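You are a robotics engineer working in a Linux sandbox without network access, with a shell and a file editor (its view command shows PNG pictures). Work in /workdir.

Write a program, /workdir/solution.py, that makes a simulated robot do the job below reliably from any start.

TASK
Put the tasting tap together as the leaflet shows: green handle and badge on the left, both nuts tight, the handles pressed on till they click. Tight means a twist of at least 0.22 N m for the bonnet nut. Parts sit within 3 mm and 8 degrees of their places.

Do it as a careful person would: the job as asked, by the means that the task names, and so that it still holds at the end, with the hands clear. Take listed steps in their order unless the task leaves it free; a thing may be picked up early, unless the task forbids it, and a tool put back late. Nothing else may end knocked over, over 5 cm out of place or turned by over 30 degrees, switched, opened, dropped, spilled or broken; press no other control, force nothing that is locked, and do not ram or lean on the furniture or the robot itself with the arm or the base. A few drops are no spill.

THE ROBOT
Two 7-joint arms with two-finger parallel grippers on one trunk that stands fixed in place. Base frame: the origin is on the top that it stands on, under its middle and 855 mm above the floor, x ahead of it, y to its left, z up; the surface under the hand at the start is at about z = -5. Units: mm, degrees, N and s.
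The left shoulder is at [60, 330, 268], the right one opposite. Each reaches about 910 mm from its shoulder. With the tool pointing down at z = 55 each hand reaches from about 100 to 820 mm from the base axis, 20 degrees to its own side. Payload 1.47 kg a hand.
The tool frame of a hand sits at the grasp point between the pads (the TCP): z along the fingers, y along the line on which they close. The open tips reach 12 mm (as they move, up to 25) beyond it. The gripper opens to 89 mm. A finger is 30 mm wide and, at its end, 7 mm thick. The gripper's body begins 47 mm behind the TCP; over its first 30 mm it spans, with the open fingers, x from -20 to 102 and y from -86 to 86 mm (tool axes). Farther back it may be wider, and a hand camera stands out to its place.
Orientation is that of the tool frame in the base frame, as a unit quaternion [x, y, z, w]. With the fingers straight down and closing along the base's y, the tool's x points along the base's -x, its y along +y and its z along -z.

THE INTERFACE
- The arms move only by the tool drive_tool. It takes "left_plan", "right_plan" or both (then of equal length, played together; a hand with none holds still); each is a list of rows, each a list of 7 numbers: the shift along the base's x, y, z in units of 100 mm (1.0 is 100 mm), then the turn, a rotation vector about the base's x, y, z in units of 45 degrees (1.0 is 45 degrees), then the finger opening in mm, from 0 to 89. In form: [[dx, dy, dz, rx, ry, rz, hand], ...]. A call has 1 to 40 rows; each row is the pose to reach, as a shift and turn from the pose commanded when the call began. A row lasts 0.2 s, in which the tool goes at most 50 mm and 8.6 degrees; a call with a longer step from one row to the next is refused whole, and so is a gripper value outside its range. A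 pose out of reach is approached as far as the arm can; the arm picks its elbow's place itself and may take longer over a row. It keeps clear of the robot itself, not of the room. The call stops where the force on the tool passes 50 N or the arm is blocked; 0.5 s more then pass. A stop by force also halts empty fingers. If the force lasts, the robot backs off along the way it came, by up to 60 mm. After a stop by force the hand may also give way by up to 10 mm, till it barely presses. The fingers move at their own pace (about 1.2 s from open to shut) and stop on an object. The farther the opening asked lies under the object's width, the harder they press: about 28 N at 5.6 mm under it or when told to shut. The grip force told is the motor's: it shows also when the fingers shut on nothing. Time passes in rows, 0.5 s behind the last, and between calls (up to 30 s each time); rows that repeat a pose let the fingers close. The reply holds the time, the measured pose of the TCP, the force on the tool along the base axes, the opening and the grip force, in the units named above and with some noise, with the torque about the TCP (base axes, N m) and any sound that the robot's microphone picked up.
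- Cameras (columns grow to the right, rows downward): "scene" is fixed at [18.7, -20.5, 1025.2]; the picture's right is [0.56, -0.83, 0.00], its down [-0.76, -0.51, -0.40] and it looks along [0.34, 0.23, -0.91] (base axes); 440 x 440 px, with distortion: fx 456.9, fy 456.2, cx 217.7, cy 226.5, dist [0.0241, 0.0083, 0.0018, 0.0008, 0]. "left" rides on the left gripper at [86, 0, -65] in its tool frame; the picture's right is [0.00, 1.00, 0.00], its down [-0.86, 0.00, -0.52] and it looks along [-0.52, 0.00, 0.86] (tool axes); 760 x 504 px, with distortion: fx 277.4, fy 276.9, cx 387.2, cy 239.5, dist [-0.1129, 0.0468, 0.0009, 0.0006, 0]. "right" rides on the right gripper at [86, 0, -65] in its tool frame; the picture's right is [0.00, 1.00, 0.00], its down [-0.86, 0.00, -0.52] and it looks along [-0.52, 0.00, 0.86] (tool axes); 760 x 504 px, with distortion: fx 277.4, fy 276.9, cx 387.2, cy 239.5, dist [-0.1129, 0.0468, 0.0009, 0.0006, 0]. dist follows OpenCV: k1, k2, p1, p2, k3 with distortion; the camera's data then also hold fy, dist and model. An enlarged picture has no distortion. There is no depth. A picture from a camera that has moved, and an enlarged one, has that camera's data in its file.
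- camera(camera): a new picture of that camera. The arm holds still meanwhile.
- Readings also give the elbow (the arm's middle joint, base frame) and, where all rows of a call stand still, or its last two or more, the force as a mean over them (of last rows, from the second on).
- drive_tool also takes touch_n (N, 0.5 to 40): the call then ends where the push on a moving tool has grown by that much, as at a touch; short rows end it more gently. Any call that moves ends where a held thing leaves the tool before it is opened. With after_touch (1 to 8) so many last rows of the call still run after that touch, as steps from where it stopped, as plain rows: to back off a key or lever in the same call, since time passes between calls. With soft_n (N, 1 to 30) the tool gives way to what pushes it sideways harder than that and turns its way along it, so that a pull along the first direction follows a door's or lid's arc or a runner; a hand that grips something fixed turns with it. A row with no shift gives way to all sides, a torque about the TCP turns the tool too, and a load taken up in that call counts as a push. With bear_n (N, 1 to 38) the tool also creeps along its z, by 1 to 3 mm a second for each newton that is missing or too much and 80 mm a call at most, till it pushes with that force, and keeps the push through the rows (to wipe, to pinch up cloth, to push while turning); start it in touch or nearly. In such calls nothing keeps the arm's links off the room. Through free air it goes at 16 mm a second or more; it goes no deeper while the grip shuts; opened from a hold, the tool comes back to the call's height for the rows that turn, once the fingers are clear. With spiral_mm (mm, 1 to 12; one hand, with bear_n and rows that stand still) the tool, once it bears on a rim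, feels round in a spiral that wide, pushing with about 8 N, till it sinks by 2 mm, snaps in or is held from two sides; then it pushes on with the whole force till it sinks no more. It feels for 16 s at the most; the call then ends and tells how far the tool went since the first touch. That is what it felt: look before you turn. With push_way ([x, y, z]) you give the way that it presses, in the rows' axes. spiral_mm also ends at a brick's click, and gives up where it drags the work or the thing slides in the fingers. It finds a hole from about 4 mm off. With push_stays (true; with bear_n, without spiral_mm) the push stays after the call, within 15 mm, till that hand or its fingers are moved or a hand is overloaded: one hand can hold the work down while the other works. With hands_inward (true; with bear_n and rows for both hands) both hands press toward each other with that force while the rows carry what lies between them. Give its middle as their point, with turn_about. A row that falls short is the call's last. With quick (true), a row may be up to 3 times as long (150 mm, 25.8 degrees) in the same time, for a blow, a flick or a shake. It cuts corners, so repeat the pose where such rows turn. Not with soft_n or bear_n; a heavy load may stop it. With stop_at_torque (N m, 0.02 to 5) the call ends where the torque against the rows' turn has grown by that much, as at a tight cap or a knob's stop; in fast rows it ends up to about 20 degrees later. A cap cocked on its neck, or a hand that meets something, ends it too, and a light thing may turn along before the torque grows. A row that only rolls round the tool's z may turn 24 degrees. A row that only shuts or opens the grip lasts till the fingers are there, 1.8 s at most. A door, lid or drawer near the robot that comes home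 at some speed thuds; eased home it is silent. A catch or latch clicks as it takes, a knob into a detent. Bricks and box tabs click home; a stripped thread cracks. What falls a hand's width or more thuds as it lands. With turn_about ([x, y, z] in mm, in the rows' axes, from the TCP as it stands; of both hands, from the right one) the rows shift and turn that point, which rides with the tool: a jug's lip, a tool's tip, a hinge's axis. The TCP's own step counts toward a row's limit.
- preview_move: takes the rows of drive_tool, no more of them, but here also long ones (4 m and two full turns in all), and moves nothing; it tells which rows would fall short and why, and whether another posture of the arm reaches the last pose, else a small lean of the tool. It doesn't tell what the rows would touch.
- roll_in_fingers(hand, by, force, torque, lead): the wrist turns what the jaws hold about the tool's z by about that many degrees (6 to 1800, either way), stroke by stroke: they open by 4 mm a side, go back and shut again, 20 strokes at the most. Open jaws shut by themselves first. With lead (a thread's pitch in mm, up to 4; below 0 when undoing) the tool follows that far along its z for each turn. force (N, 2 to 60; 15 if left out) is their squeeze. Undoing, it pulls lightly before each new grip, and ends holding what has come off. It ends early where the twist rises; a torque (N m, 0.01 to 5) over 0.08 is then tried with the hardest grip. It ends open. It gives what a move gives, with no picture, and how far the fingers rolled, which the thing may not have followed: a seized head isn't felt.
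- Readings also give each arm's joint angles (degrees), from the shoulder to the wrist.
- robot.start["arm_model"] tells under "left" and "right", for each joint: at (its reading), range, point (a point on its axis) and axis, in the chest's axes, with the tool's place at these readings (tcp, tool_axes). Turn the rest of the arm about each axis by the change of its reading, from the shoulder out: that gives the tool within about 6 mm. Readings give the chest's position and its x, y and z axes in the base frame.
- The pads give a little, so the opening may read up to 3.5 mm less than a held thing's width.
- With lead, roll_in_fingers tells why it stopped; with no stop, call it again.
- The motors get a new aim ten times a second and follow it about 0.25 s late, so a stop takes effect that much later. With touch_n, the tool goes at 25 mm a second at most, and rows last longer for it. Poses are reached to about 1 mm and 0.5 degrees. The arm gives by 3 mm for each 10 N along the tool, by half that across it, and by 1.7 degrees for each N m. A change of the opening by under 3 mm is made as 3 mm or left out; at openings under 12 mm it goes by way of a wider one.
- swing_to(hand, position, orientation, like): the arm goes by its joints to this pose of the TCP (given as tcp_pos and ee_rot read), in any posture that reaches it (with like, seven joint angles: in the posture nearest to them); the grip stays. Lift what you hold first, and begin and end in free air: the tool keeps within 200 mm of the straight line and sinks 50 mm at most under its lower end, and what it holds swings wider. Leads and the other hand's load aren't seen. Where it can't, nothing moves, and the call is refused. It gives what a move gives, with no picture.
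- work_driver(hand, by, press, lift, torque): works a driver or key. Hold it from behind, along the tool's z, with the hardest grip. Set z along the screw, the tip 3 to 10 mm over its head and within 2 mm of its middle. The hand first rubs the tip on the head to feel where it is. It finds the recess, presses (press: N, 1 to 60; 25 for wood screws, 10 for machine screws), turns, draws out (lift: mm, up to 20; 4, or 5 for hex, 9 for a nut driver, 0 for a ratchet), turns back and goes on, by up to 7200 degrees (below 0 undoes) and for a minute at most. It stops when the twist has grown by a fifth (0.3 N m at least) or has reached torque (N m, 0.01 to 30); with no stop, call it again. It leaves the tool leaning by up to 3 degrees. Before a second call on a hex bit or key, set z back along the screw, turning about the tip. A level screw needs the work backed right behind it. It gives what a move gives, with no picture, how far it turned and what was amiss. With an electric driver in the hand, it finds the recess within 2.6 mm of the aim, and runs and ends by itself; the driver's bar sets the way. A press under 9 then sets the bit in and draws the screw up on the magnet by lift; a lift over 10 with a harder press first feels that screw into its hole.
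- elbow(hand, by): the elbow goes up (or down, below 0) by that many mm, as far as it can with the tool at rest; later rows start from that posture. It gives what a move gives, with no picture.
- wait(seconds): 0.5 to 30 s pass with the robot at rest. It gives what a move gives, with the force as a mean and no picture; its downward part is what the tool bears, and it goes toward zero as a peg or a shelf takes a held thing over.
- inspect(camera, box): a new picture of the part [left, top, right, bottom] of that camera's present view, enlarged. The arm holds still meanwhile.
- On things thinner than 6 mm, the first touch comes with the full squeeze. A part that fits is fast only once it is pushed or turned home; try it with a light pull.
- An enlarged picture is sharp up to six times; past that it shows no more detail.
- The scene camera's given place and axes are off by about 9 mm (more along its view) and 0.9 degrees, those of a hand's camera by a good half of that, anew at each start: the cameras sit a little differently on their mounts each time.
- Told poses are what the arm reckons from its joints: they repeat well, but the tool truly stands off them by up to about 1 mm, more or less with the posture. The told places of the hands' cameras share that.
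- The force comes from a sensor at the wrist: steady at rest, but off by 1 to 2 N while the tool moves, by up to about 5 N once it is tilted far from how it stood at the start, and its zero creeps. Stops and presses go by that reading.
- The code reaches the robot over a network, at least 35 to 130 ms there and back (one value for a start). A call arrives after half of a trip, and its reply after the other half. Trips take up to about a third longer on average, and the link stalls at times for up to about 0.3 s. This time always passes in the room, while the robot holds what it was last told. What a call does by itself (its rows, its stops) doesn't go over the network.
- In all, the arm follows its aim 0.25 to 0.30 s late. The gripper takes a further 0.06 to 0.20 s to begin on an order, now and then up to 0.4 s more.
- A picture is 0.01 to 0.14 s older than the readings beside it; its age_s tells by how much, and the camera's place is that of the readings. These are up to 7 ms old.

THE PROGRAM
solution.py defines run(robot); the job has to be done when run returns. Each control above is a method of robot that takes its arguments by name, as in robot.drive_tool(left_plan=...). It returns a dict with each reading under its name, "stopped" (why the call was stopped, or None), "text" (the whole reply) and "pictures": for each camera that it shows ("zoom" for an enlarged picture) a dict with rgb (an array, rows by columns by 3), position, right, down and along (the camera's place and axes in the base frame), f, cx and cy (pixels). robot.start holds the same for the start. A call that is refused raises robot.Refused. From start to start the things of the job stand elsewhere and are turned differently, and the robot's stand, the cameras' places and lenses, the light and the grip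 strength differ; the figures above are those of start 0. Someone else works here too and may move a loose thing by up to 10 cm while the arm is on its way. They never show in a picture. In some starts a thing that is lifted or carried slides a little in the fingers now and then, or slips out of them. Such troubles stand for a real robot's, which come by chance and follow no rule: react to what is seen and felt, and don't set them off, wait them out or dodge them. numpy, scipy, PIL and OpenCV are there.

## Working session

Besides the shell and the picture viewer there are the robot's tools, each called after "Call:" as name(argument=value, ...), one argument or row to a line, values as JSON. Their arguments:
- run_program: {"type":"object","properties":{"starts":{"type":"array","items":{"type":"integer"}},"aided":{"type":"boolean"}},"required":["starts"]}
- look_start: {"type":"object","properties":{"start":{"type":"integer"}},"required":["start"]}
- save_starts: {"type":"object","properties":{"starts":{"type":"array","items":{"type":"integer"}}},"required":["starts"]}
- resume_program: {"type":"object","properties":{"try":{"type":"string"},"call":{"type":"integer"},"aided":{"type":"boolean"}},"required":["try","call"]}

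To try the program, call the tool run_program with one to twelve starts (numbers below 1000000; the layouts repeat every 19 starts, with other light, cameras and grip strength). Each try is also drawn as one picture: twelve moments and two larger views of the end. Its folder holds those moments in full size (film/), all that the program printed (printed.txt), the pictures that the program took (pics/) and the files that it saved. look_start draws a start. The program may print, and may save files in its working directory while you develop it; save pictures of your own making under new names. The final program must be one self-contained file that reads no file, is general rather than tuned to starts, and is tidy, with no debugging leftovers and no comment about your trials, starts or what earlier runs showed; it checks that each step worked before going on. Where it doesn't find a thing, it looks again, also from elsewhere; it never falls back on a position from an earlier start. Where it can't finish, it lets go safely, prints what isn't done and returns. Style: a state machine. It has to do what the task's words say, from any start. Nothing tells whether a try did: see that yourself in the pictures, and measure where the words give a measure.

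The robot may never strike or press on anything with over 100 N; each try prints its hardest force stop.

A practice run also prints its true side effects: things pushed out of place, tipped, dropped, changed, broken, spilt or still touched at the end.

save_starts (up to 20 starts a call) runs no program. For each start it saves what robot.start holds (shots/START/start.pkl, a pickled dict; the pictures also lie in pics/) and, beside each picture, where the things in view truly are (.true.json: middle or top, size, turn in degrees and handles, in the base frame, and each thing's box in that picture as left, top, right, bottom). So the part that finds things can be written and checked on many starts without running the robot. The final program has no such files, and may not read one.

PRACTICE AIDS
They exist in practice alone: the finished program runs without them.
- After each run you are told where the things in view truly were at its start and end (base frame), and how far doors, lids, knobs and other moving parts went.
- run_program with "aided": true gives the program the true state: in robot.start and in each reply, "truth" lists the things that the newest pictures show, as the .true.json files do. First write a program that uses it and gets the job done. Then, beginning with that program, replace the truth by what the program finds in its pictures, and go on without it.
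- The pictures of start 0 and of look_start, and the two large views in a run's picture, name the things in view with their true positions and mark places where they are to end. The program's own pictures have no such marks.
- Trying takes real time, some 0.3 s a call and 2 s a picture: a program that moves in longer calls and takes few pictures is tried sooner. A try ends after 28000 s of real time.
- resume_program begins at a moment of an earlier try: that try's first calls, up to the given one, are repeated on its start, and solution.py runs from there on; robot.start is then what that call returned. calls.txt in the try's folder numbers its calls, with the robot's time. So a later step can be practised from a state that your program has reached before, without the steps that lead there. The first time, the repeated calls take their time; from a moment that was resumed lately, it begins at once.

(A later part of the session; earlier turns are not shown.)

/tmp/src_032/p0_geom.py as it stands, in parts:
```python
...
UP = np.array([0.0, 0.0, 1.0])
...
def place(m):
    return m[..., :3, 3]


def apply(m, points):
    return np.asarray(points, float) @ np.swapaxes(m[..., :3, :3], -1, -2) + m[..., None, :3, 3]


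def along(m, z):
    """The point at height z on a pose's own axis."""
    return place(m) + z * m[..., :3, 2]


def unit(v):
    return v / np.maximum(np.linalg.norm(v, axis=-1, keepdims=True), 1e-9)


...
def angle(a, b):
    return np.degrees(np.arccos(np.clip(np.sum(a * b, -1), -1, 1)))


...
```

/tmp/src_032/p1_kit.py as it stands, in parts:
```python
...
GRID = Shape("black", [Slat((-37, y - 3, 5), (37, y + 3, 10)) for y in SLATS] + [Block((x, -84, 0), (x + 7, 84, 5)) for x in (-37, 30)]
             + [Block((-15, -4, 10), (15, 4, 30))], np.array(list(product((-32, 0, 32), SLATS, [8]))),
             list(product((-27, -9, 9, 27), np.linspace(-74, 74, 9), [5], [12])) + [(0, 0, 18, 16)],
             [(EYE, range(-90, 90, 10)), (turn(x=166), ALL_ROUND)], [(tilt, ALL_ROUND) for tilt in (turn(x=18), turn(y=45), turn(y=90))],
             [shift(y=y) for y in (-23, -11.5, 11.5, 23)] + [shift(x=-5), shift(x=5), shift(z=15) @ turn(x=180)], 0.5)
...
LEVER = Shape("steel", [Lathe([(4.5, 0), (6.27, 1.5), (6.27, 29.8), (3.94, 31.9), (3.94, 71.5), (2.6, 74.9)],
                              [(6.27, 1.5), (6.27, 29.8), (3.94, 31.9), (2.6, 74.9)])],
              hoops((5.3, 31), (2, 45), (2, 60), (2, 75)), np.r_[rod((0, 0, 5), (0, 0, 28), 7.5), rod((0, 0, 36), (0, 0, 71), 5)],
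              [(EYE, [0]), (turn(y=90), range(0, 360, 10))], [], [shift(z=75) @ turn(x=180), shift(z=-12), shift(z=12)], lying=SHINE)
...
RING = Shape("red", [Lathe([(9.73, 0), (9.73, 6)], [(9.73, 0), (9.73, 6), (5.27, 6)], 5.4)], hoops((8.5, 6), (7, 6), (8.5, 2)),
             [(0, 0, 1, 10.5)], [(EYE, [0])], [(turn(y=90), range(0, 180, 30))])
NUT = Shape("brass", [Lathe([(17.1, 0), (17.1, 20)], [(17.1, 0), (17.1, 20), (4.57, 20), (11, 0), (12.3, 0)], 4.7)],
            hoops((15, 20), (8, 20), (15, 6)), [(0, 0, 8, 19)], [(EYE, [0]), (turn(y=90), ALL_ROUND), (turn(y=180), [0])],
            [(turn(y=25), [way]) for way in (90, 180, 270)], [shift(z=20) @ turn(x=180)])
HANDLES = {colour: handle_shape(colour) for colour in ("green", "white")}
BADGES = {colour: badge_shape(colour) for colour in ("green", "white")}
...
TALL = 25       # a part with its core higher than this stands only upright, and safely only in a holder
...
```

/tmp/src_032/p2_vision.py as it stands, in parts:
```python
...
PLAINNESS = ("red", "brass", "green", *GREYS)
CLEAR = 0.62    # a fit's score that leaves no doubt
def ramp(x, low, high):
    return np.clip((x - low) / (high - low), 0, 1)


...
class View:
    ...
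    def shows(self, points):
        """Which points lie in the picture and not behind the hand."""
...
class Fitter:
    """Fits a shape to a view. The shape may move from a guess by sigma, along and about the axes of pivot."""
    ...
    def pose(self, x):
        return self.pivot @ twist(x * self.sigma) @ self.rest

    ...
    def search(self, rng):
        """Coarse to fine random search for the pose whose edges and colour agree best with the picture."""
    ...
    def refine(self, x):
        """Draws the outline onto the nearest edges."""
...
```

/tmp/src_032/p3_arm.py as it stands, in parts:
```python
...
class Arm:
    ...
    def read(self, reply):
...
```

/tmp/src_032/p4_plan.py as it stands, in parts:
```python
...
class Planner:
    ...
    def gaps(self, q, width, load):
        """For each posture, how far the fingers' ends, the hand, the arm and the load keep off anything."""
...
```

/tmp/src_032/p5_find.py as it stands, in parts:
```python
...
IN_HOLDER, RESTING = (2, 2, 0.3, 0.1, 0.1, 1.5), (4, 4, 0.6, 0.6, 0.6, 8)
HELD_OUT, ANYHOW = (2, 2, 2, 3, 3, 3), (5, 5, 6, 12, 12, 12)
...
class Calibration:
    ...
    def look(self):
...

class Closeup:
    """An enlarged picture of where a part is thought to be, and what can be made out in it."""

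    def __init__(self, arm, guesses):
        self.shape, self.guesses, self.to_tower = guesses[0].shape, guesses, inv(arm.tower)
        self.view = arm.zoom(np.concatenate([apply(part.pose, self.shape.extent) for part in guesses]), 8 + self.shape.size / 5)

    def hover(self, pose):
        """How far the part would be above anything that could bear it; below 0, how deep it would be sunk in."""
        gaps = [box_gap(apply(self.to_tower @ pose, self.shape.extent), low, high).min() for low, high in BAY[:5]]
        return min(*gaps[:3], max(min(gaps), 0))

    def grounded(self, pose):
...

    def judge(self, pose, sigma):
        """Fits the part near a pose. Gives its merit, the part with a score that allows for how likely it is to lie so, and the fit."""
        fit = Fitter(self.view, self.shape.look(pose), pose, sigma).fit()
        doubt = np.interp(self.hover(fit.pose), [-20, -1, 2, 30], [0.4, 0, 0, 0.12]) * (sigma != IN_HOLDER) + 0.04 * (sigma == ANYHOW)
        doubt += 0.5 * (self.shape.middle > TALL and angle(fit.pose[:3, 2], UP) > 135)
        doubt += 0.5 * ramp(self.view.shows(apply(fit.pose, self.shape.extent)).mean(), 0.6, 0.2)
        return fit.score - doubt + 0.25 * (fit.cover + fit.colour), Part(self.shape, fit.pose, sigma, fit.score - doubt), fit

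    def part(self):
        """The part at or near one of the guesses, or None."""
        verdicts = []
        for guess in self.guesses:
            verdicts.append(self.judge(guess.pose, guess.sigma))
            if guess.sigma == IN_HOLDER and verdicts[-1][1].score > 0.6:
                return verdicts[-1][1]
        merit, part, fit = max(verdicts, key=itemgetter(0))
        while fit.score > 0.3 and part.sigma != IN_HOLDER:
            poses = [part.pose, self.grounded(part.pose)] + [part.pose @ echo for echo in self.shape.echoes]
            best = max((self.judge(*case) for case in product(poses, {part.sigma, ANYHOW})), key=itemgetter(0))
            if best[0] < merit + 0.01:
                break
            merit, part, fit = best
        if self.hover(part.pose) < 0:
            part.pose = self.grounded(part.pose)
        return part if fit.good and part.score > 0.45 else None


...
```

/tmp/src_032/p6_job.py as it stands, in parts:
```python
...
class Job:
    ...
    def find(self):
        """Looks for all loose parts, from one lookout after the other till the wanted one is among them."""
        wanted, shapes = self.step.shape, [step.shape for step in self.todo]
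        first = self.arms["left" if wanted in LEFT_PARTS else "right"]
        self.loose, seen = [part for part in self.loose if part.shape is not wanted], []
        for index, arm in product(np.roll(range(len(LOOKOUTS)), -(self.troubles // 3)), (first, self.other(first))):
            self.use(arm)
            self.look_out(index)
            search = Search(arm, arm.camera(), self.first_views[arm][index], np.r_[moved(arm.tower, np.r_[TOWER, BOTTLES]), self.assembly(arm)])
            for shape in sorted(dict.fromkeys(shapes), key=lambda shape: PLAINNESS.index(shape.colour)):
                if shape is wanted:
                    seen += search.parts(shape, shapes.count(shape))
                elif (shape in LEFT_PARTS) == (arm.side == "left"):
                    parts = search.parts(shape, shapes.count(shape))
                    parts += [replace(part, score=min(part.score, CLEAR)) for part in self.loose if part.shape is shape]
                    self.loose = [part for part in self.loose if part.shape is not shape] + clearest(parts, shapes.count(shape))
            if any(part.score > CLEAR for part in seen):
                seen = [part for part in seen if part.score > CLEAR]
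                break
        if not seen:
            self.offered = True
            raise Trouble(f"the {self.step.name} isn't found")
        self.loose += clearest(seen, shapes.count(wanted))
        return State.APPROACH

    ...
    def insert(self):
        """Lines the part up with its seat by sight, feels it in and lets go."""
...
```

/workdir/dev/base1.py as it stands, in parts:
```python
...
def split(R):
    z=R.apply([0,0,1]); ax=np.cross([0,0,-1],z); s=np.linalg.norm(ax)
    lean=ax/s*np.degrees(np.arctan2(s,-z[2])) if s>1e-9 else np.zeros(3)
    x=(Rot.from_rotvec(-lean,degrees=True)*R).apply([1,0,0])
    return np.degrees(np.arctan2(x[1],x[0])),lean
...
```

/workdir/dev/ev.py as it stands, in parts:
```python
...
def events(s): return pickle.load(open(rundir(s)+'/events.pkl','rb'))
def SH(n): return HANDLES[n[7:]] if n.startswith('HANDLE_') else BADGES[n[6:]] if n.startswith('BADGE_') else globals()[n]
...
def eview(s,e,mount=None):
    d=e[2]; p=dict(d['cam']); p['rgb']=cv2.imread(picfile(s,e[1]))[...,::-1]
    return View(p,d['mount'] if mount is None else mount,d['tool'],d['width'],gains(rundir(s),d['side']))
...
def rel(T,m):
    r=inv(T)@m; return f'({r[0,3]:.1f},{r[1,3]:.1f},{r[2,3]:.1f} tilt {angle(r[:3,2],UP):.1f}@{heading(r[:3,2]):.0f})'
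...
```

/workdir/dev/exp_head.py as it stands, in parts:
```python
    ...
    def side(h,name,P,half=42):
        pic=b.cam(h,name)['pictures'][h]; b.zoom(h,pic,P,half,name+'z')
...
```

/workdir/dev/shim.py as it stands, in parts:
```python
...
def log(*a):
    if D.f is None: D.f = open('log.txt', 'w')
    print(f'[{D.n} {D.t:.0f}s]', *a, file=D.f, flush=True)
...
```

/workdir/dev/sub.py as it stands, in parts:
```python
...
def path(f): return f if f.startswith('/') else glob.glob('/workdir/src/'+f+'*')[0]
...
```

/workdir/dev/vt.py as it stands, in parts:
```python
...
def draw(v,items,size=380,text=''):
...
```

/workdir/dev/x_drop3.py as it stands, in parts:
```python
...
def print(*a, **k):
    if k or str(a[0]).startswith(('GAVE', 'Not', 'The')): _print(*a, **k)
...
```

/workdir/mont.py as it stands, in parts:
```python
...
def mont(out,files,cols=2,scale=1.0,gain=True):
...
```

View /tmp/a.png

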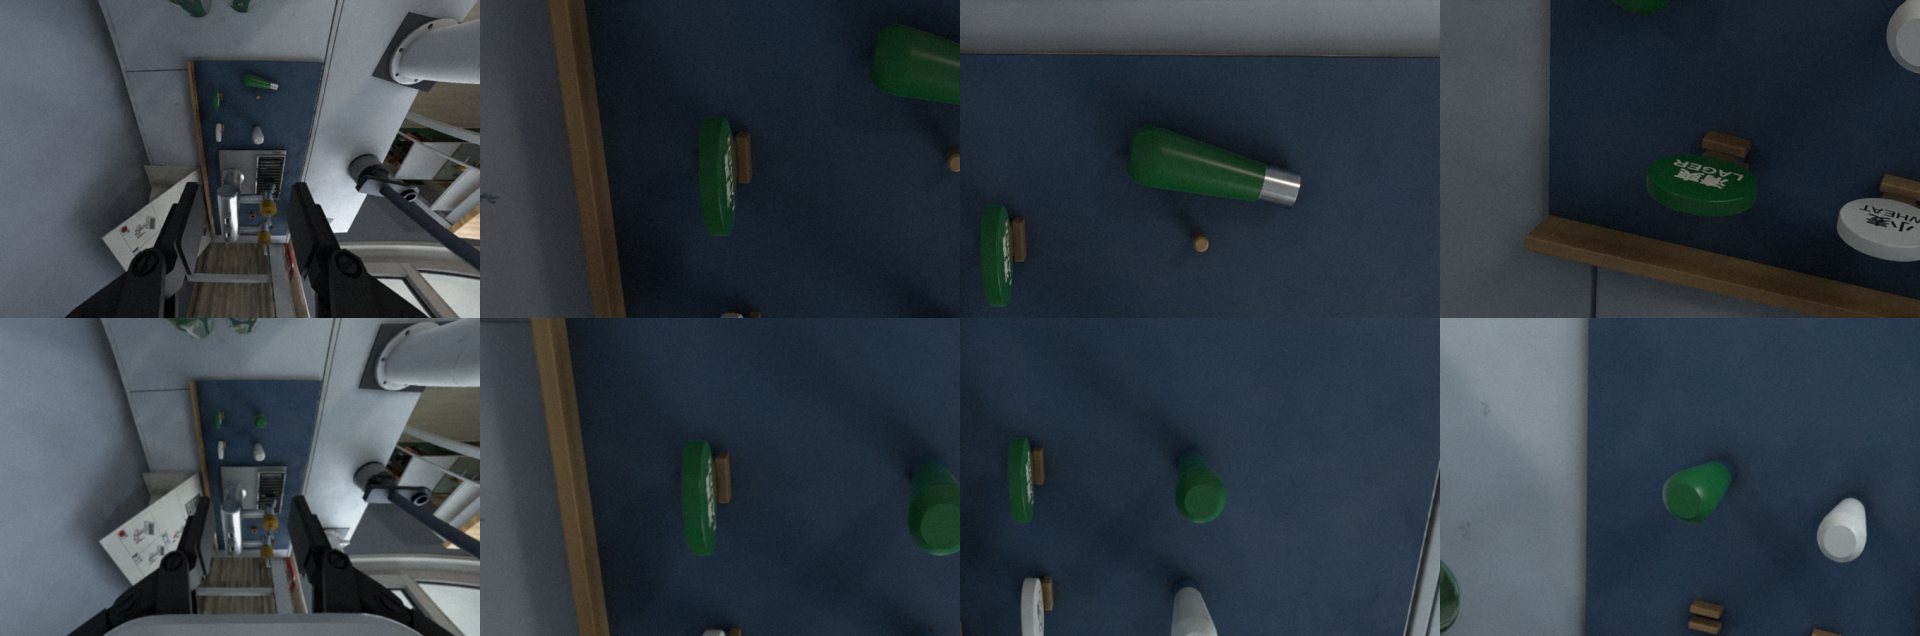

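```bash
cd /workdir && cat > /tmp/v2.py <<'E'
import glob,re,collections
for r in sorted(glob.glob('runs/02[468]_*')+glob.glob('runs/03[02]_*')):
    try: L=open(r+'/log.txt').read().split('\n')
    except: continue
    d=collections.defaultdict(list); st=''
    for l in L:
        if 'STATE' in l: st=l.split()[3]
        m=re.search(r'seen (\w+) \(([-\d.]+),([-\d.]+).* ([HRA]) s([\d.]+)',l)
        if m and st=='find':
            if m[1]=='BADGE_green' and not (abs(float(m[2])-90)<4 and abs(float(m[3])+255)<4): continue
            d[m[1]].append(float(m[5]))
    print(r[5:],' '.join(f"{k[:1]+k[-3:]} {sorted(d[k])[len(d[k])//2]:.2f}" for k in ('GRID','LEVER','RING','NUT','BADGE_green','BADGE_white','HANDLE_green','HANDLE_white') if d[k]))
E
python /tmp/v2.py; cat dev/rb.py; cat > /tmp/v3.py <<'E'
exec(open('/workdir/dev/ev.py').read())
np.set_printoptions(precision=3)
for s,n in [(136,342),(137,326),(137,329),(133,343),(135,None),(138,None),(142,None),(144,None)]:
    e=next(e for e in events(s) if e[0]=='fit' and (e[1]==n if n else e[2]['shape']=='BADGE_green')); v=eview(s,e); d=e[2]
    F=Fitter(v,SH(d['shape']),d['guess'],d['sigma'])
    D=(F.smooth[::4,2:]-F.smooth[::4,:-2]).reshape(-1,3); n_=np.linalg.norm(D,axis=1); D=D[n_<np.percentile(n_,85)]
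    w,V=np.linalg.eigh(np.cov(D.T)); print(s,n,'noise %.3f'%F.noise,np.sqrt(w),V[:,2], 'grain',F.grain)
E
python /tmp/v3.py
```

```text
024_start58 GRID 0.85 LVER 0.69 RING 0.79 NNUT 0.86 Been 0.68 Bite 0.77 Heen 0.85 Hite 0.89
024_start60 GRID 0.86 LVER 0.71 RING 0.83 NNUT 0.83 Been 0.72 Bite 0.81 Heen 0.79 Hite 0.83
024_start61 GRID 0.81 LVER 0.68 RING 0.83 NNUT 0.87 Been 0.65 Bite 0.81 Heen 0.69 Hite 0.77
024_start66 GRID 0.82 LVER 0.69 RING 0.82 NNUT 0.90 Been 0.79 Bite 0.76 Heen 0.84 Hite 0.91
024_start69 GRID 0.88 LVER 0.74 RING 0.85 NNUT 0.80 Been 0.62 Bite 0.78 Heen 0.60 Hite 0.73
024_start72 GRID 0.91 LVER 0.73 RING 0.85 NNUT 0.83 Been 0.70 Bite 0.77 Heen 0.77 Hite 0.89
024_start75 GRID 0.85 LVER 0.71 RING 0.80 NNUT 0.81 Been 0.65 Bite 0.77 Heen 0.83 Hite 0.84
026_start100 GRID 0.80 LVER 0.68 RING 0.80 NNUT 0.81 Been 0.73 Bite 0.79 Heen 0.79 Hite 0.81
026_start101 GRID 0.92 LVER 0.72 RING 0.85 NNUT 0.84 Been 0.77 Bite 0.83 Heen 0.81 Hite 0.88
026_start103 GRID 0.83 LVER 0.67 RING 0.82 NNUT 0.86 Been 0.73 Bite 0.83 Heen 0.85 Hite 0.88
026_start105 GRID 0.87 LVER 0.70 RING 0.81 NNUT 0.84 Been 0.73 Bite 0.82 Heen 0.79 Hite 0.95
026_start106 GRID 0.83 LVER 0.71 RING 0.80 NNUT 0.84 Been 0.62 Bite 0.81 Heen 0.75 Hite 0.82
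026_start108 GRID 0.84 LVER 0.68 RING 0.78 NNUT 0.87 Been 0.69 Bite 0.75 Heen 0.84 Hite 0.89
026_start109 GRID 0.81 LVER 0.65 RING 0.76 NNUT 0.88 Been 0.79 Bite 0.86 Heen 0.84 Hite 0.89
026_start111 GRID 0.81 LVER 0.70 RING 0.83 NNUT 0.70 Been 0.54 Bite 0.74 Heen 0.64 Hite 0.73
026_start112 GRID 0.84 LVER 0.64 RING 0.77 NNUT 0.77 Been 0.67 Bite 0.76 Heen 0.81 Hite 0.82
026_start114 GRID 0.84 LVER 0.69 RING 0.78 NNUT 0.78 Been 0.62 Bite 0.78 Heen 0.61 Hite 0.85
026_start116 GRID 0.87 LVER 0.68 RING 0.84 NNUT 0.72 Been 0.69 Bite 0.71 Heen 0.82 Hite 0.87
028_start200 GRID 0.80 LVER 0.72 RING 0.85
028_start201 GRID 0.90 LVER 0.55 RING 0.84 NNUT 0.85 Been 0.75 Bite 0.76 Heen 0.71 Hite 0.85
028_start203 GRID 0.58 LVER 0.72 RING 0.82 NNUT 0.84 Been 0.69 Bite 0.78 Heen 0.71 Hite 0.87
028_start209 GRID 0.68 LVER 0.70 RING 0.84 NNUT 0.88 Been 0.79 Bite 0.80 Heen 0.74 Hite 0.87
028_start213 GRID 0.54 LVER 0.61 RING 0.72 NNUT 0.87 Been 0.68 Bite 0.73 Heen 0.76 Hite 0.81
028_start218 GRID 0.69 LVER 0.54 RING 0.76 NNUT 0.84 Been 0.72 Bite 0.76 Heen 0.81 Hite 0.89
030_start220 GRID 0.84 LVER 0.71 RING 0.81 NNUT 0.85 Been 0.62 Bite 0.75 Heen 0.68 Hite 0.77
030_start221 GRID 0.85 LVER 0.62 RING 0.84 NNUT 0.72 Been 0.56 Bite 0.67 Heen 0.53 Hite 0.62
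030_start224 GRID 0.55 LVER 0.70 RING 0.83 NNUT 0.90 Been 0.77 Bite 0.78 Heen 0.85
030_start228 GRID 0.89 LVER 0.74 RING 0.83 NNUT 0.87 Been 0.73 Bite 0.75 Heen 0.77 Hite 0.86
030_start230 GRID 0.73 LVER 0.73 RING 0.85 NNUT 0.82 Been 0.64 Bite 0.57 Heen 0.71 Hite 0.85
030_start232 GRID 0.77 LVER 0.57 RING 0.78 NNUT 0.82 Been 0.73 Bite 0.78 Heen 0.60 Hite 0.78
030_start235 GRID 0.81 LVER 0.83 RING 0.86
030_start237 GRID 0.79 LVER 0.61 RING 0.80 NNUT 0.83 Been 0.69 Bite 0.75 Heen 0.82 Hite 0.89
032_start133 GRID 0.88 LVER 0.74 RING 0.86 NNUT 0.80 Been 0.64 Bite 0.76 Heen 0.77 Hite 0.81
032_start134 GRID 0.87 LVER 0.73 RING 0.82 NNUT 0.86 Been 0.64 Bite 0.75 Heen 0.82 Hite 0.85
032_start135 GRID 0.81 LVER 0.72 RING 0.80 NNUT 0.86 Been 0.70 Bite 0.75 Heen 0.84 Hite 0.89
032_start136 GRID 0.86 LVER 0.68 RING 0.83 NNUT 0.78 Been 0.56 Bite 0.75 Heen 0.62 Hite 0.76
032_start137 GRID 0.77 LVER 0.65 RING 0.81 NNUT 0.77 Been 0.53 Bite 0.72 Heen 0.49 Hite 0.73
032_start138 GRID 0.85 LVER 0.70 RING 0.82 NNUT 0.86 Been 0.81 Bite 0.85 Heen 0.84 Hite 0.89
032_start142 GRID 0.82 LVER 0.68 RING 0.79 NNUT 0.82 Been 0.66 Bite 0.79 Heen 0.80 Hite 0.89
032_start143 GRID 0.85 LVER 0.70 RING 0.83 NNUT 0.90 Been 0.74 Bite 0.85 Heen 0.73 Hite 0.91
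032_start144 GRID 0.86 LVER 0.73 RING 0.85 NNUT 0.89 Been 0.76 Bite 0.84 Heen 0.80 Hite 0.86
032_start148 GRID 0.76 LVER 0.65 RING 0.79 NNUT 0.80 Been 0.64 Bite 0.79 Heen 0.80 Hite 0.81
# recognise benchmark: python dev/rb.py make | run [filter] | rep
import os,sys; os.environ['OMP_NUM_THREADS']='1'
exec(open('/workdir/dev/ev.py').read()); cv2.setNumThreads(1)
import time,collections
KIND={'GRID':('drip grid',15),'LEVER':('tap lever',37.5),'RING':('seal ring',3),'NUT':('bonnet nut',10),'BADGE':('tap badge',32),'HANDLE':('tap handle',42)}
def make(pat):
    C=[]
    for r in sorted(glob.glob(pat)):
        E=pickle.load(open(r+'/events.pkl','rb')); T={}; by=collections.defaultdict(list); seen=set()
        for e in E:
            if e[0]=='truth' and e[2]: T[e[1]]=e[2]
            if e[0]=='fit' and e[2]['state'] in('find','grasp'): by[e[1]].append(e)
        for n,es in by.items():
            d=es[0][2]; kind,z=KIND[d['shape'].split('_')[0]]; sh=SH(d['shape'])
            k=max((k for k in T if k<=n),default=None)
            if k is None: continue
            tr=[x for x in T[k] if x['name']==kind]
            G=[]
            for i,e in enumerate(es):
                sg=tuple(e[2]['sigma'])
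                if i and (sg[3]==12 if '/023' in r else not e[2].get('first',True)): break
                g=e[2]['guess']; t=angle(g[:3,2],UP); flat=any(abs(t-angle(x[0][:3,2],UP))<(.5 if d['state']=='find' else 5) for x in sh.rests)
                if not any(np.allclose(g,h) for h,_ in G): G.append((g,'H' if sg[2]<.4 else 'R' if flat else 'A'))
            key=(d['shape'],d['state'],*np.rint(place(d['tool'])/15),*np.rint(along(G[0][0],sh.middle)/25),*np.rint(np.ravel(sorted(x['centre'] for x in tr))/10))
            if key in seen: continue
            seen.add(key); C.append(dict(run=r,n=n,e=es[0],G=G,truth=tr,z=z))
    return C
class StubArm:
    def __init__(s,c): s.c=c; s.tower=c['e'][2]['tower']
    def zoom(s,*a): return eview(s.c['run'],s.c['e'])
def one(c):
    d=c['e'][2]; sh=SH(d['shape']); t=time.process_time()
    cu=Closeup(StubArm(c),[Part(sh,g,dict(H=IN_HOLDER,R=RESTING,A=ANYHOW)[k]) for g,k in c['G']]); p=cu.part(); eye=cu.view.eye
    there=[x for x in c['truth'] if min(np.linalg.norm(np.cross(np.array(x['centre'])-eye,unit(along(g,c['z'])-eye))) for g,_ in c['G'])<10+sh.size/4]
    o=dict(run=c['run'][-11:],n=c['n'],shape=d['shape'],state=d['state'],there=bool(there),cpu=time.process_time()-t,score=0,kinds=''.join(k for _,k in c['G']),pose=None)
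    if p:
        x=min(c['truth'],key=lambda x:np.linalg.norm(x['centre']-along(p.pose,c['z'])),default=None)
        o.update(score=p.score,pose=p.pose,kind={IN_HOLDER:'H',RESTING:'R',ANYHOW:'A'}[p.sigma],err=np.linalg.norm(x['centre']-along(p.pose,c['z'])) if x else 999,ttilt=x['tilt'] if x else -1,tilt=angle(p.pose[:3,2],UP))
    return o
def showc(keys,size=270,cols=6):
    C={(c['run'][-11:],c['n']):c for c in pickle.load(open('/tmp/rb_cases.pkl','rb'))}; O={(o['run'],o['n']):o for o in pickle.load(open('/tmp/rb_out.pkl','rb'))}; ims=[]
    for k in keys:
        r,s,n=k.split(':'); k=(f'0{r}_start{s}',int(n)); c,o=C[k],O[k]
        ims.append(draw(eview(c['run'],c['e']),[(SH(o['shape']),c['G'][0][0] if o['pose'] is None else o['pose'])],size,f"{s} {n} s{o['score']:.2f}"))
    mont('/tmp/a.png',ims,min(cols,len(ims)),1,False)
def rep():
    O=pickle.load(open('/tmp/rb_out.pkl','rb')); key=lambda o:f"{o['run'][1:3]}:{o['run'][9:]}:{o['n']}"
    for sh in sorted({o['shape'] for o in O}):
      for st in('find','grasp'):
        S=[o for o in O if o['shape']==sh and o['state']==st]; lim=8 if st=='find' else 3.5
        if not S: continue
        ok=[o for o in S if o['score'] and o['err']<lim]; off=[o for o in S if o['score'] and lim<=o['err']<30]; bad=[o for o in S if o['score'] and o['err']>=30]; miss=[o for o in S if not o['score'] and o['there']]
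        print(sh,st,'n',len(S),'cpu %.1f'%np.mean([o['cpu'] for o in S]),'ok',len(ok),np.percentile([o['score'] for o in ok] or [0],[0,10,50]),'off',len(off),[f"{key(o)} {o['kind']}{o['score']:.2f} {o['err']:.0f}" for o in sorted(off,key=lambda o:-o['score'])[:3]],'false',len(bad),[f"{key(o)} {o['kind']}{o['score']:.2f}" for o in sorted(bad,key=lambda o:-o['score'])[:3]],'miss',len(miss),[key(o) for o in miss[:3]])
if len(sys.argv)>1:
    if sys.argv[1]=='make':
        C=make(sys.argv[2]); pickle.dump(C,open('/tmp/rb_cases.pkl','wb')); print(collections.Counter((c['e'][2]['shape'],c['e'][2]['state']) for c in C))
    if sys.argv[1]=='run':
        import multiprocessing as mp
        C=[c for c in pickle.load(open('/tmp/rb_cases.pkl','rb')) if len(sys.argv)<3 or any(k in c['e'][2]['shape'] for k in sys.argv[2:])]
        with mp.get_context('fork').Pool(2) as P: O=P.map(one,C,4)
        old=[o for o in (pickle.load(open('/tmp/rb_out.pkl','rb')) if os.path.exists('/tmp/rb_out.pkl') else []) if o['shape'] not in {x['shape'] for x in O}]
        pickle.dump(old+O,open('/tmp/rb_out.pkl','wb'))
    if sys.argv[1]=='rep': rep()
    if sys.argv[1]=='show': showc(sys.argv[2:])
136 342 noise 0.791 [0.093 0.102 0.263] [-0.642 -0.566 -0.518] grain 1.2
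137 326 noise 0.681 [0.077 0.087 0.224] [-0.656 -0.559 -0.507] grain 1.2
137 329 noise 0.644 [0.07  0.081 0.21 ] [-0.666 -0.559 -0.494] grain 1.2
133 343 noise 0.436 [0.045 0.051 0.137] [-0.642 -0.559 -0.525] grain 1.2
135 None noise 0.392 [0.039 0.045 0.121] [-0.656 -0.558 -0.508] grain 1.2
138 None noise 0.299 [0.03  0.032 0.082] [-0.603 -0.58  -0.548] grain 1.2
142 None noise 0.474 [0.049 0.057 0.149] [-0.68  -0.553 -0.482] grain 1.2
144 None noise 0.418 [0.043 0.048 0.127] [-0.638 -0.567 -0.521] grain 1.2
```

```bash
cd /workdir && cat > /tmp/v4.py <<'E'
import os,sys; os.environ['OMP_NUM_THREADS']='1'
exec(open('/workdir/dev/ev.py').read()); cv2.setNumThreads(1)
import collections, multiprocessing as mp
runs=['032_start136','032_start137','026_start111','030_start221','032_start138','032_start134','026_start114','032_start148']
def variant(F,k):
    F.smooth=F.smooth-k*F.smooth.mean(2,keepdims=True)
    F.noise=0.08+2.5*np.median(np.linalg.norm(F.smooth[::4,2:]-F.smooth[::4,:-2],axis=2)); return F
def one(r):
    out=[]; E=events(r); P={e[1]:e[2] for e in E if e[0]=='part'}; done=set()
    for e in E:
        if e[0]!='fit': continue
        d=e[2]
        if not('green' in d['shape'] or d['shape'] in('NUT','RING','COLLAR')): continue
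        if d['state'] in('find','grasp'):
            p=P.get(e[1])
            if not p or not np.allclose(p[0][:3,:3],d['pose'][:3,:3]): continue
        if e[1] in done: continue
        done.add(e[1]); v=eview(r,e); sh=SH(d['shape']); o=[]
        x=Fitter(v,sh,d['guess'],d['sigma'],d['pivot']).search(np.random.default_rng(0))
        for k in (0,0.35,0.6):
            f=variant(Fitter(v,sh,d['guess'],d['sigma'],d['pivot']),k).refine(x); o.append((f.score,along(f.pose,sh.middle)))
        out.append((r,e[1],d['shape'],d['state'],tuple(d['sigma'])==ANYHOW,[a for a,_ in o],[np.linalg.norm(b-o[0][1]) for _,b in o[1:]]))
    return out
with mp.get_context('fork').Pool(2) as P: O=sum(P.map(one,runs,1),[])
G=collections.defaultdict(list)
for o in O: G[o[2:5]].append(o)
for k in sorted(G):
    S=np.array([o[5] for o in G[k]]); D=np.array([o[6] for o in G[k]])
    print(k,len(S),'min',S.min(0),'med',np.median(S,0),'max',S.max(0),'shift',np.median(D,0),D.max(0))
E
time python /tmp/v4.py
```

```text
('BADGE_green', 'carry', False) 12 min [0.53 0.51 0.5 ] med [0.72 0.72 0.7 ] max [0.83 0.84 0.86] shift [0.03 0.06] [0.15 0.51]
('BADGE_green', 'check', False) 16 min [-0.3 -0.3 -0.3] med [ 0.05  0.02 -0.02] max [0.72 0.71 0.7 ] shift [0.06 0.14] [0.13 0.41]
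('BADGE_green', 'find', False) 49 min [0.45 0.43 0.4 ] med [0.56 0.57 0.59] max [0.82 0.82 0.82] shift [0.04 0.07] [0.5  0.53]
('BADGE_green', 'find', True) 22 min [0.53 0.49 0.43] med [0.63 0.62 0.6 ] max [0.73 0.77 0.78] shift [0.23 0.52] [2.05 3.72]
('BADGE_green', 'grasp', False) 18 min [0.59 0.61 0.58] med [0.78 0.79 0.79] max [0.9  0.92 0.92] shift [0.03 0.08] [0.19 0.43]
('BADGE_green', 'grasp', True) 7 min [0.65 0.64 0.63] med [0.7  0.68 0.66] max [0.75 0.76 0.72] shift [0.08 0.16] [0.16 0.42]
('BADGE_green', 'insert', False) 7 min [0.6  0.59 0.56] med [0.74 0.72 0.65] max [0.88 0.87 0.86] shift [0.01 0.05] [0.02 0.07]
('COLLAR', 'insert', False) 31 min [0.78 0.78 0.75] med [0.86 0.85 0.84] max [0.98 0.97 0.97] shift [0.01 0.02] [0.02 0.04]
('HANDLE_green', 'carry', False) 8 min [0.65 0.64 0.64] med [0.83 0.82 0.8 ] max [0.86 0.84 0.83] shift [0.02 0.05] [0.04 0.14]
('HANDLE_green', 'check', False) 14 min [0.63 0.63 0.61] med [0.82 0.82 0.81] max [0.92 0.92 0.91] shift [0.02 0.05] [0.13 0.25]
('HANDLE_green', 'find', False) 96 min [0.45 0.43 0.39] med [0.57 0.59 0.58] max [0.84 0.85 0.86] shift [0.03 0.08] [0.26 0.46]
('HANDLE_green', 'grasp', False) 16 min [0.59 0.6  0.62] med [0.79 0.78 0.76] max [0.9  0.9  0.88] shift [0.03 0.05] [0.17 0.19]
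('HANDLE_green', 'insert', False) 7 min [0.64 0.63 0.61] med [0.77 0.78 0.77] max [0.9  0.9  0.89] shift [0.   0.01] [0.03 0.09]
('NUT', 'carry', False) 16 min [0.63 0.63 0.62] med [0.87 0.87 0.86] max [0.93 0.93 0.91] shift [0.03 0.1 ] [0.08 0.24]
('NUT', 'check', False) 30 min [0.64 0.64 0.62] med [0.78 0.77 0.76] max [0.84 0.82 0.8 ] shift [0.03 0.08] [0.14 0.28]
('NUT', 'find', False) 21 min [0.68 0.67 0.64] med [0.8  0.78 0.75] max [0.91 0.89 0.88] shift [0.05 0.08] [0.15 0.18]
('NUT', 'find', True) 7 min [0.73 0.71 0.7 ] med [0.79 0.78 0.78] max [0.82 0.83 0.82] shift [0.17 0.3 ] [0.59 1.18]
('NUT', 'grasp', False) 28 min [0.78 0.77 0.76] med [0.87 0.86 0.84] max [0.93 0.92 0.9 ] shift [0.03 0.06] [0.08 0.14]
('NUT', 'grasp', True) 4 min [0.81 0.81 0.8 ] med [0.84 0.84 0.83] max [0.9  0.89 0.88] shift [0.04 0.11] [0.11 0.22]
('NUT', 'insert', False) 30 min [-0.3 -0.3 -0.3] med [0.79 0.78 0.76] max [0.92 0.92 0.91] shift [0.02 0.04] [0.11 0.13]
('NUT', 'tighten', False) 14 min [0.73 0.72 0.7 ] med [0.77 0.77 0.75] max [0.79 0.79 0.78] shift [0.02 0.04] [0.08 0.12]
('RING', 'carry', False) 16 min [0.77 0.76 0.75] med [0.81 0.8  0.79] max [0.91 0.9  0.89] shift [0.02 0.06] [0.08 0.13]
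('RING', 'check', False) 16 min [0.79 0.78 0.76] med [0.82 0.81 0.8 ] max [0.85 0.84 0.82] shift [0.06 0.1 ] [0.15 0.31]
('RING', 'find', False) 84 min [0.76 0.75 0.7 ] med [0.82 0.81 0.78] max [0.88 0.87 0.86] shift [0.02 0.03] [0.03 0.06]
('RING', 'grasp', False) 32 min [0.91 0.91 0.89] med [0.94 0.94 0.93] max [0.97 0.97 0.97] shift [0.02 0.02] [0.05 0.07]
('RING', 'insert', False) 31 min [0.67 0.68 0.68] med [0.77 0.76 0.75] max [0.91 0.9  0.88] shift [0.01 0.02] [0.05 0.22]
real	1m10.616s
user	2m5.194s
sys	0m6.354s
```

```bash
cd /workdir && cat > /tmp/v5.py <<'E'
exec(open('/workdir/dev/ev.py').read())
import collections
KIND={'GRID':('drip grid',15),'LEVER':('tap lever',37.5),'RING':('seal ring',3),'NUT':('bonnet nut',10),'BADGE':('tap badge',32),'HANDLE':('tap handle',42)}
G=collections.defaultdict(list); PH=collections.defaultdict(list)
for r in sorted(glob.glob('/workdir/runs/02[348]_*')+glob.glob('/workdir/runs/030_*')):
    try: E=events(r)
    except Exception: continue
    T=None; sh=None
    for e in E:
        if e[0]=='truth' and e[2]: T=e[2]
        if e[0]=='fit': sh=e[2]['shape'].replace('SHINE','LEVER'); st=e[2]['state']
        if e[0]=='part' and e[2] and st=='find':
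            kind,z=KIND[sh.split('_')[0]]; err=min([np.linalg.norm(x['centre']-along(e[2][0],z)) for x in T if x['name']==kind] or [999])
            if err>25: PH[sh].append((round(e[2][2],2),r[-12:],e[1]))
        if e[0]=='fit' and e[2]['state']=='find' and tuple(e[2]['sigma'])==IN_HOLDER:
            d=e[2]; kind,z=KIND[d['shape'].split('_')[0]]
            err=min([np.linalg.norm(x['centre']-along(d['pose'],z)) for x in T if x['name']==kind] or [999])
            s=d['edges']-.3*(1-d['colour'])**2-.008*np.sum((place(d['pose'])-place(d['guess']))[:2]**2)/4
            G[d['shape'],err<5].append((round(s+.1*d['colour'],2),round(s,2),r[-12:],e[1]))
for k in sorted(G): v=sorted(G[k]); print(k,len(v),[tuple(map(str,x)) for x in (v[:2] if k[1] else v[-3:])])
for k in PH: print('phantom',k,len(PH[k]),[tuple(map(str,x)) for x in sorted(PH[k])[-4:]])
E
python /tmp/v5.py | tr -d "'"
```

```text
(BADGE_green, np.False_) 194 [(0.63, 0.55, 030_start228, 468), (0.74, 0.64, 030_start228, 502), (0.78, 0.68, 030_start228, 478)]
(BADGE_green, np.True_) 371 [(0.33, 0.33, 030_start221, 574), (0.34, 0.34, 030_start221, 296)]
(BADGE_white, np.False_) 194 [(0.34, 0.3, /023_start25, 817), (0.35, 0.27, /023_start33, 834), (0.36, 0.31, 028_start209, 1008)]
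(BADGE_white, np.True_) 391 [(0.39, 0.37, 030_start221, 306), (0.4, 0.39, 030_start221, 583)]
(HANDLE_green, np.False_) 327 [(0.26, 0.2, 030_start237, 376), (0.28, 0.22, 030_start237, 953), (0.34, 0.26, 028_start209, 1165)]
(HANDLE_green, np.True_) 429 [(0.15, 0.14, 028_start213, 1619), (0.23, 0.23, 030_start221, 301)]
(HANDLE_white, np.False_) 125 [(0.29, 0.22, 028_start218, 526), (0.31, 0.24, 028_start218, 409), (0.32, 0.24, 028_start218, 687)]
(HANDLE_white, np.True_) 237 [(-0.08, -0.08, /023_start25, 926), (-0.01, -0.02, /023_start25, 908)]
(LEVER, np.False_) 224 [(0.49, 0.41, 028_start213, 704), (0.51, 0.43, 028_start213, 629), (0.52, 0.43, 028_start213, 596)]
(LEVER, np.True_) 313 [(0.25, 0.15, /023_start22, 359), (0.27, 0.21, 028_start213, 254)]
(RING, np.False_) 98 [(0.07, 0.07, /023_start27, 631), (0.15, 0.13, 028_start203, 579), (0.23, 0.19, 028_start203, 566)]
(RING, np.True_) 620 [(-0.19, -0.19, /023_start22, 230), (-0.13, -0.13, /023_start22, 356)]
phantom LEVER 115 [(0.69, 028_start213, 612), (0.69, 030_start237, 161), (0.7, 030_start237, 212), (0.74, 030_start228, 248)]
phantom BADGE_green 74 [(0.59, 028_start201, 1067), (0.61, 030_start228, 582), (0.61, 030_start228, 716), (0.64, 030_start224, 744)]
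phantom RING 7 [(0.57, 028_start203, 137), (0.57, 028_start213, 243), (0.57, 028_start213, 321), (0.58, 028_start203, 114)]
phantom GRID 13 [(0.61, 030_start224, 117), (0.61, 030_start230, 114), (0.62, 028_start213, 223), (0.65, 028_start213, 168)]
phantom HANDLE_white 2 [(0.46, 028_start203, 1346), (0.48, 028_start213, 1799)]
phantom BADGE_white 31 [(0.66, 030_start230, 924), (0.71, 030_start232, 1191), (0.71, 030_start232, 1208), (0.72, 030_start232, 1164)]
```

```bash
cd /workdir && cat > /tmp/v6.py <<'E'
exec(open('/workdir/dev/ev.py').read())
ims=[]
for r,n in [('030_start228',478),('030_start228',248),('030_start237',212),('028_start213',612),('030_start224',744),('030_start228',716),('030_start232',1164),('030_start232',1208),('030_start230',924),('028_start213',168)]:
    E=events(r); e=next(e for e in E if e[0]=='fit' and e[1]==n); p=next(e for e in E if e[0]=='part' and e[1]==n)[2]
    ims.append(draw(eview(r,e),[(SH(e[2]['shape']),p[0])],300,f"{r[-3:]} {n} {e[2]['shape']} {p[2]:.2f}")); print(r,n,rel(e[2]['tower'],p[0]))
os.path.exists('/tmp/a.png') and os.remove('/tmp/a.png'); mont('/tmp/a.png',ims,5,1,False)
E
python /tmp/v6.py
```

```text
030_start228 478 (95.9,-254.6,0.0 tilt 0.2@-180)
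030_start228 248 (-13.0,-87.6,18.2 tilt 87.7@-179)
030_start237 212 (-87.8,-87.5,18.8 tilt 90.8@1)
028_start213 612 (-89.0,-87.6,18.9 tilt 90.7@0)
030_start224 744 (76.1,-405.9,-6.0 tilt 24.3@141)
030_start228 716 (77.7,-500.9,-1.5 tilt 60.3@118)
030_start232 1164 (154.9,251.1,2.4 tilt 62.0@-108)
030_start232 1208 (155.0,251.1,2.2 tilt 61.7@-109)
030_start230 924 (-182.9,-162.1,7.1 tilt 63.0@77)
028_start213 168 (-12.5,277.0,89.8 tilt 97.4@36)
```

View /tmp/a.png

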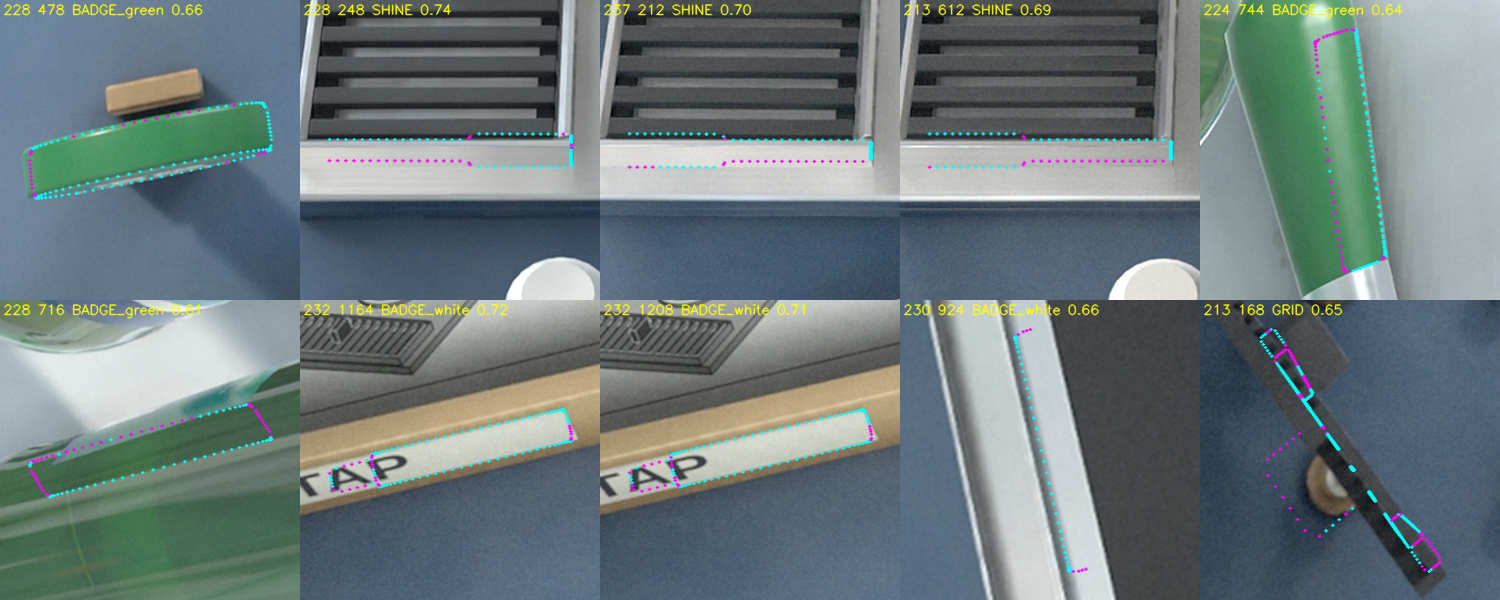

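```bash
cd /workdir && sed -i "s/d=es\[0\]\[2\]; kind,z/es[0][2]['shape']=es[0][2]['shape'].replace('SHINE','LEVER'); d=es[0][2]; kind,z/" dev/rb.py && python dev/rb.py make '/workdir/runs/0[23][80]_start2*' && rm -f /tmp/rb_out.pkl && (time timeout 3000 python dev/rb.py run; cp /tmp/rb_out.pkl /tmp/rb_before.pkl; python dev/rb.py rep | tr -d "'")
```

```text
Counter({('LEVER', 'find'): 632, ('BADGE_green', 'find'): 368, ('BADGE_white', 'find'): 363, ('HANDLE_white', 'find'): 248, ('HANDLE_green', 'find'): 175, ('GRID', 'find'): 122, ('RING', 'find'): 101, ('BADGE_green', 'grasp'): 87, ('LEVER', 'grasp'): 84, ('GRID', 'grasp'): 82, ('NUT', 'find'): 81, ('BADGE_white', 'grasp'): 72, ('RING', 'grasp'): 40, ('NUT', 'grasp'): 40, ('HANDLE_green', 'grasp'): 38, ('HANDLE_white', 'grasp'): 6})
Still running in the background as job /tmp/bash_jobs.1000/56ff7629e89a (pid 14108).
```

```bash
cd /workdir && cat dev/sub.py && cat > /tmp/e1.py <<'E'
import sys; sys.path.insert(0,'/workdir/dev')
def sub(f,a,b):
    s=open(f).read(); assert s.count(a)==1,(s.count(a),a); open(f,'w').write(s.replace(a,b))
f='/workdir/src/p5_find.py'
sub(f,'''        return min(*gaps[:3], max(min(gaps), 0))
''','''        return min(*gaps[:3], max(min(gaps), 0)) if self.shape is GRID else min(gaps)
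''')
sub(f,'''class Closeup:
''','''def breadth(points):
    """A measure of the area that points cover, seen from their broadest side."""
    return np.linalg.svd(points - points.mean(0), compute_uv=False)[:2].prod()


class Closeup:
''')
sub(f,'''    def judge(self, pose, sigma):
        """Fits the part near a pose. Gives its merit, the part with a score that allows for how likely it is to lie so, and the fit."""
        fit = Fitter(self.view, self.shape.look(pose), pose, sigma).fit()
        doubt = np.interp(self.hover(fit.pose), [-20, -1, 2, 30], [0.4, 0, 0, 0.12]) * (sigma != IN_HOLDER) + 0.04 * (sigma == ANYHOW)
        doubt += 0.5 * (self.shape.middle > TALL and angle(fit.pose[:3, 2], UP) > 135)
        doubt += 0.5 * ramp(self.view.shows(apply(fit.pose, self.shape.extent)).mean(), 0.6, 0.2)
''','''    def doubt(self, fit, sigma):
        """What speaks against a fit: the part would be hidden, hover or be sunk in, stand on its head, or happen to show only its edge."""
        points = apply(fit.pose, self.shape.extent)
        doubt = 0.5 * ramp(self.view.shows(points).mean(), 0.6, 0.2)
        if sigma == IN_HOLDER:
            return doubt - 0.08 * fit.colour
        doubt += np.interp(self.hover(fit.pose), [-20, -1, 2, 30], [0.4, 0, 0, 0.12])
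        doubt += 0.5 * (self.shape.middle > TALL and angle(fit.pose[:3, 2], UP) > 135)
        facing = breadth(np.cross(points, unit(points.mean(0) - self.view.eye))) / breadth(points)
        return doubt + (sigma == ANYHOW) * (0.04 + 0.2 * ramp(facing, 0.33, 0.26))

    def judge(self, pose, sigma):
        """Fits the part near a pose. Gives its merit, the part with a score that allows for how likely it is to lie so, and the fit."""
        fit = Fitter(self.view, self.shape.look(pose), pose, sigma).fit()
        doubt = self.doubt(fit, sigma)
''')
sub(f,'verdicts[-1][1].score > 0.6:','verdicts[-1][1].score > CLEAR:')
sub('/workdir/src/p6_job.py','key=lambda shape: PLAINNESS.index(shape.colour)):','key=lambda shape: (PLAINNESS.index(shape.colour), -shape.size)):')
E
python /tmp/e1.py && cat > /tmp/v7.py <<'E'
exec(open('/workdir/dev/vt.py').read())
for n,sh in dict(GRID=GRID,LEVER=LEVER,RING=RING,NUT=NUT,BADGE=BADGES['green'],HANDLE=HANDLES['green']).items():
    P=sh.extent; f=lambda d:breadth(np.cross(P,unit(np.array(d,float))))/breadth(P)
    print(n,np.round([f(d) for d in np.eye(3)],2),'z->x',np.round([f((np.tan(np.radians(a)),0,1)) for a in (5,10,15,20)],2),'x->z',np.round([f((1,0,np.tan(np.radians(a)))) for a in (5,10,15,20)],2))
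E
python /tmp/v7.py
```

```text
import glob
def path(f): return f if f.startswith('/') else glob.glob('/workdir/src/'+f+'*')[0]
def sub(f,a,b,n=1):
    f=path(f); s=open(f).read(); assert s.count(a)>=1,('missing',f,a); assert n==0 or s.count(a)==n,('count',s.count(a),a); open(f,'w').write(s.replace(a,b))
def between(f,a,b,new):
    f=path(f); s=open(f).read(); i=s.index(a); j=s.index(b,i); open(f,'w').write(s[:i]+new+s[j:])
GRID [0.16 0.09 1.  ] z->x [1.   0.99 0.97 0.94] x->z [0.18 0.24 0.3  0.37]
LEVER [1.   1.   0.13] z->x [0.16 0.22 0.29 0.36] x->z [1.   0.99 0.97 0.94]
RING [0.44 0.44 1.  ] z->x [1.   0.99 0.97 0.95] x->z [0.44 0.46 0.49 0.53]
NUT [0.68 0.68 1.  ] z->x [1.   0.99 0.98 0.97] x->z [0.68 0.69 0.7  0.72]
BADGE [1.   0.21 0.19] z->x [0.2  0.25 0.32 0.38] x->z [1.   0.99 0.97 0.94]
HANDLE [1.   1.   0.28] z->x [0.29 0.33 0.37 0.43] x->z [1.   0.99 0.97 0.94]
```

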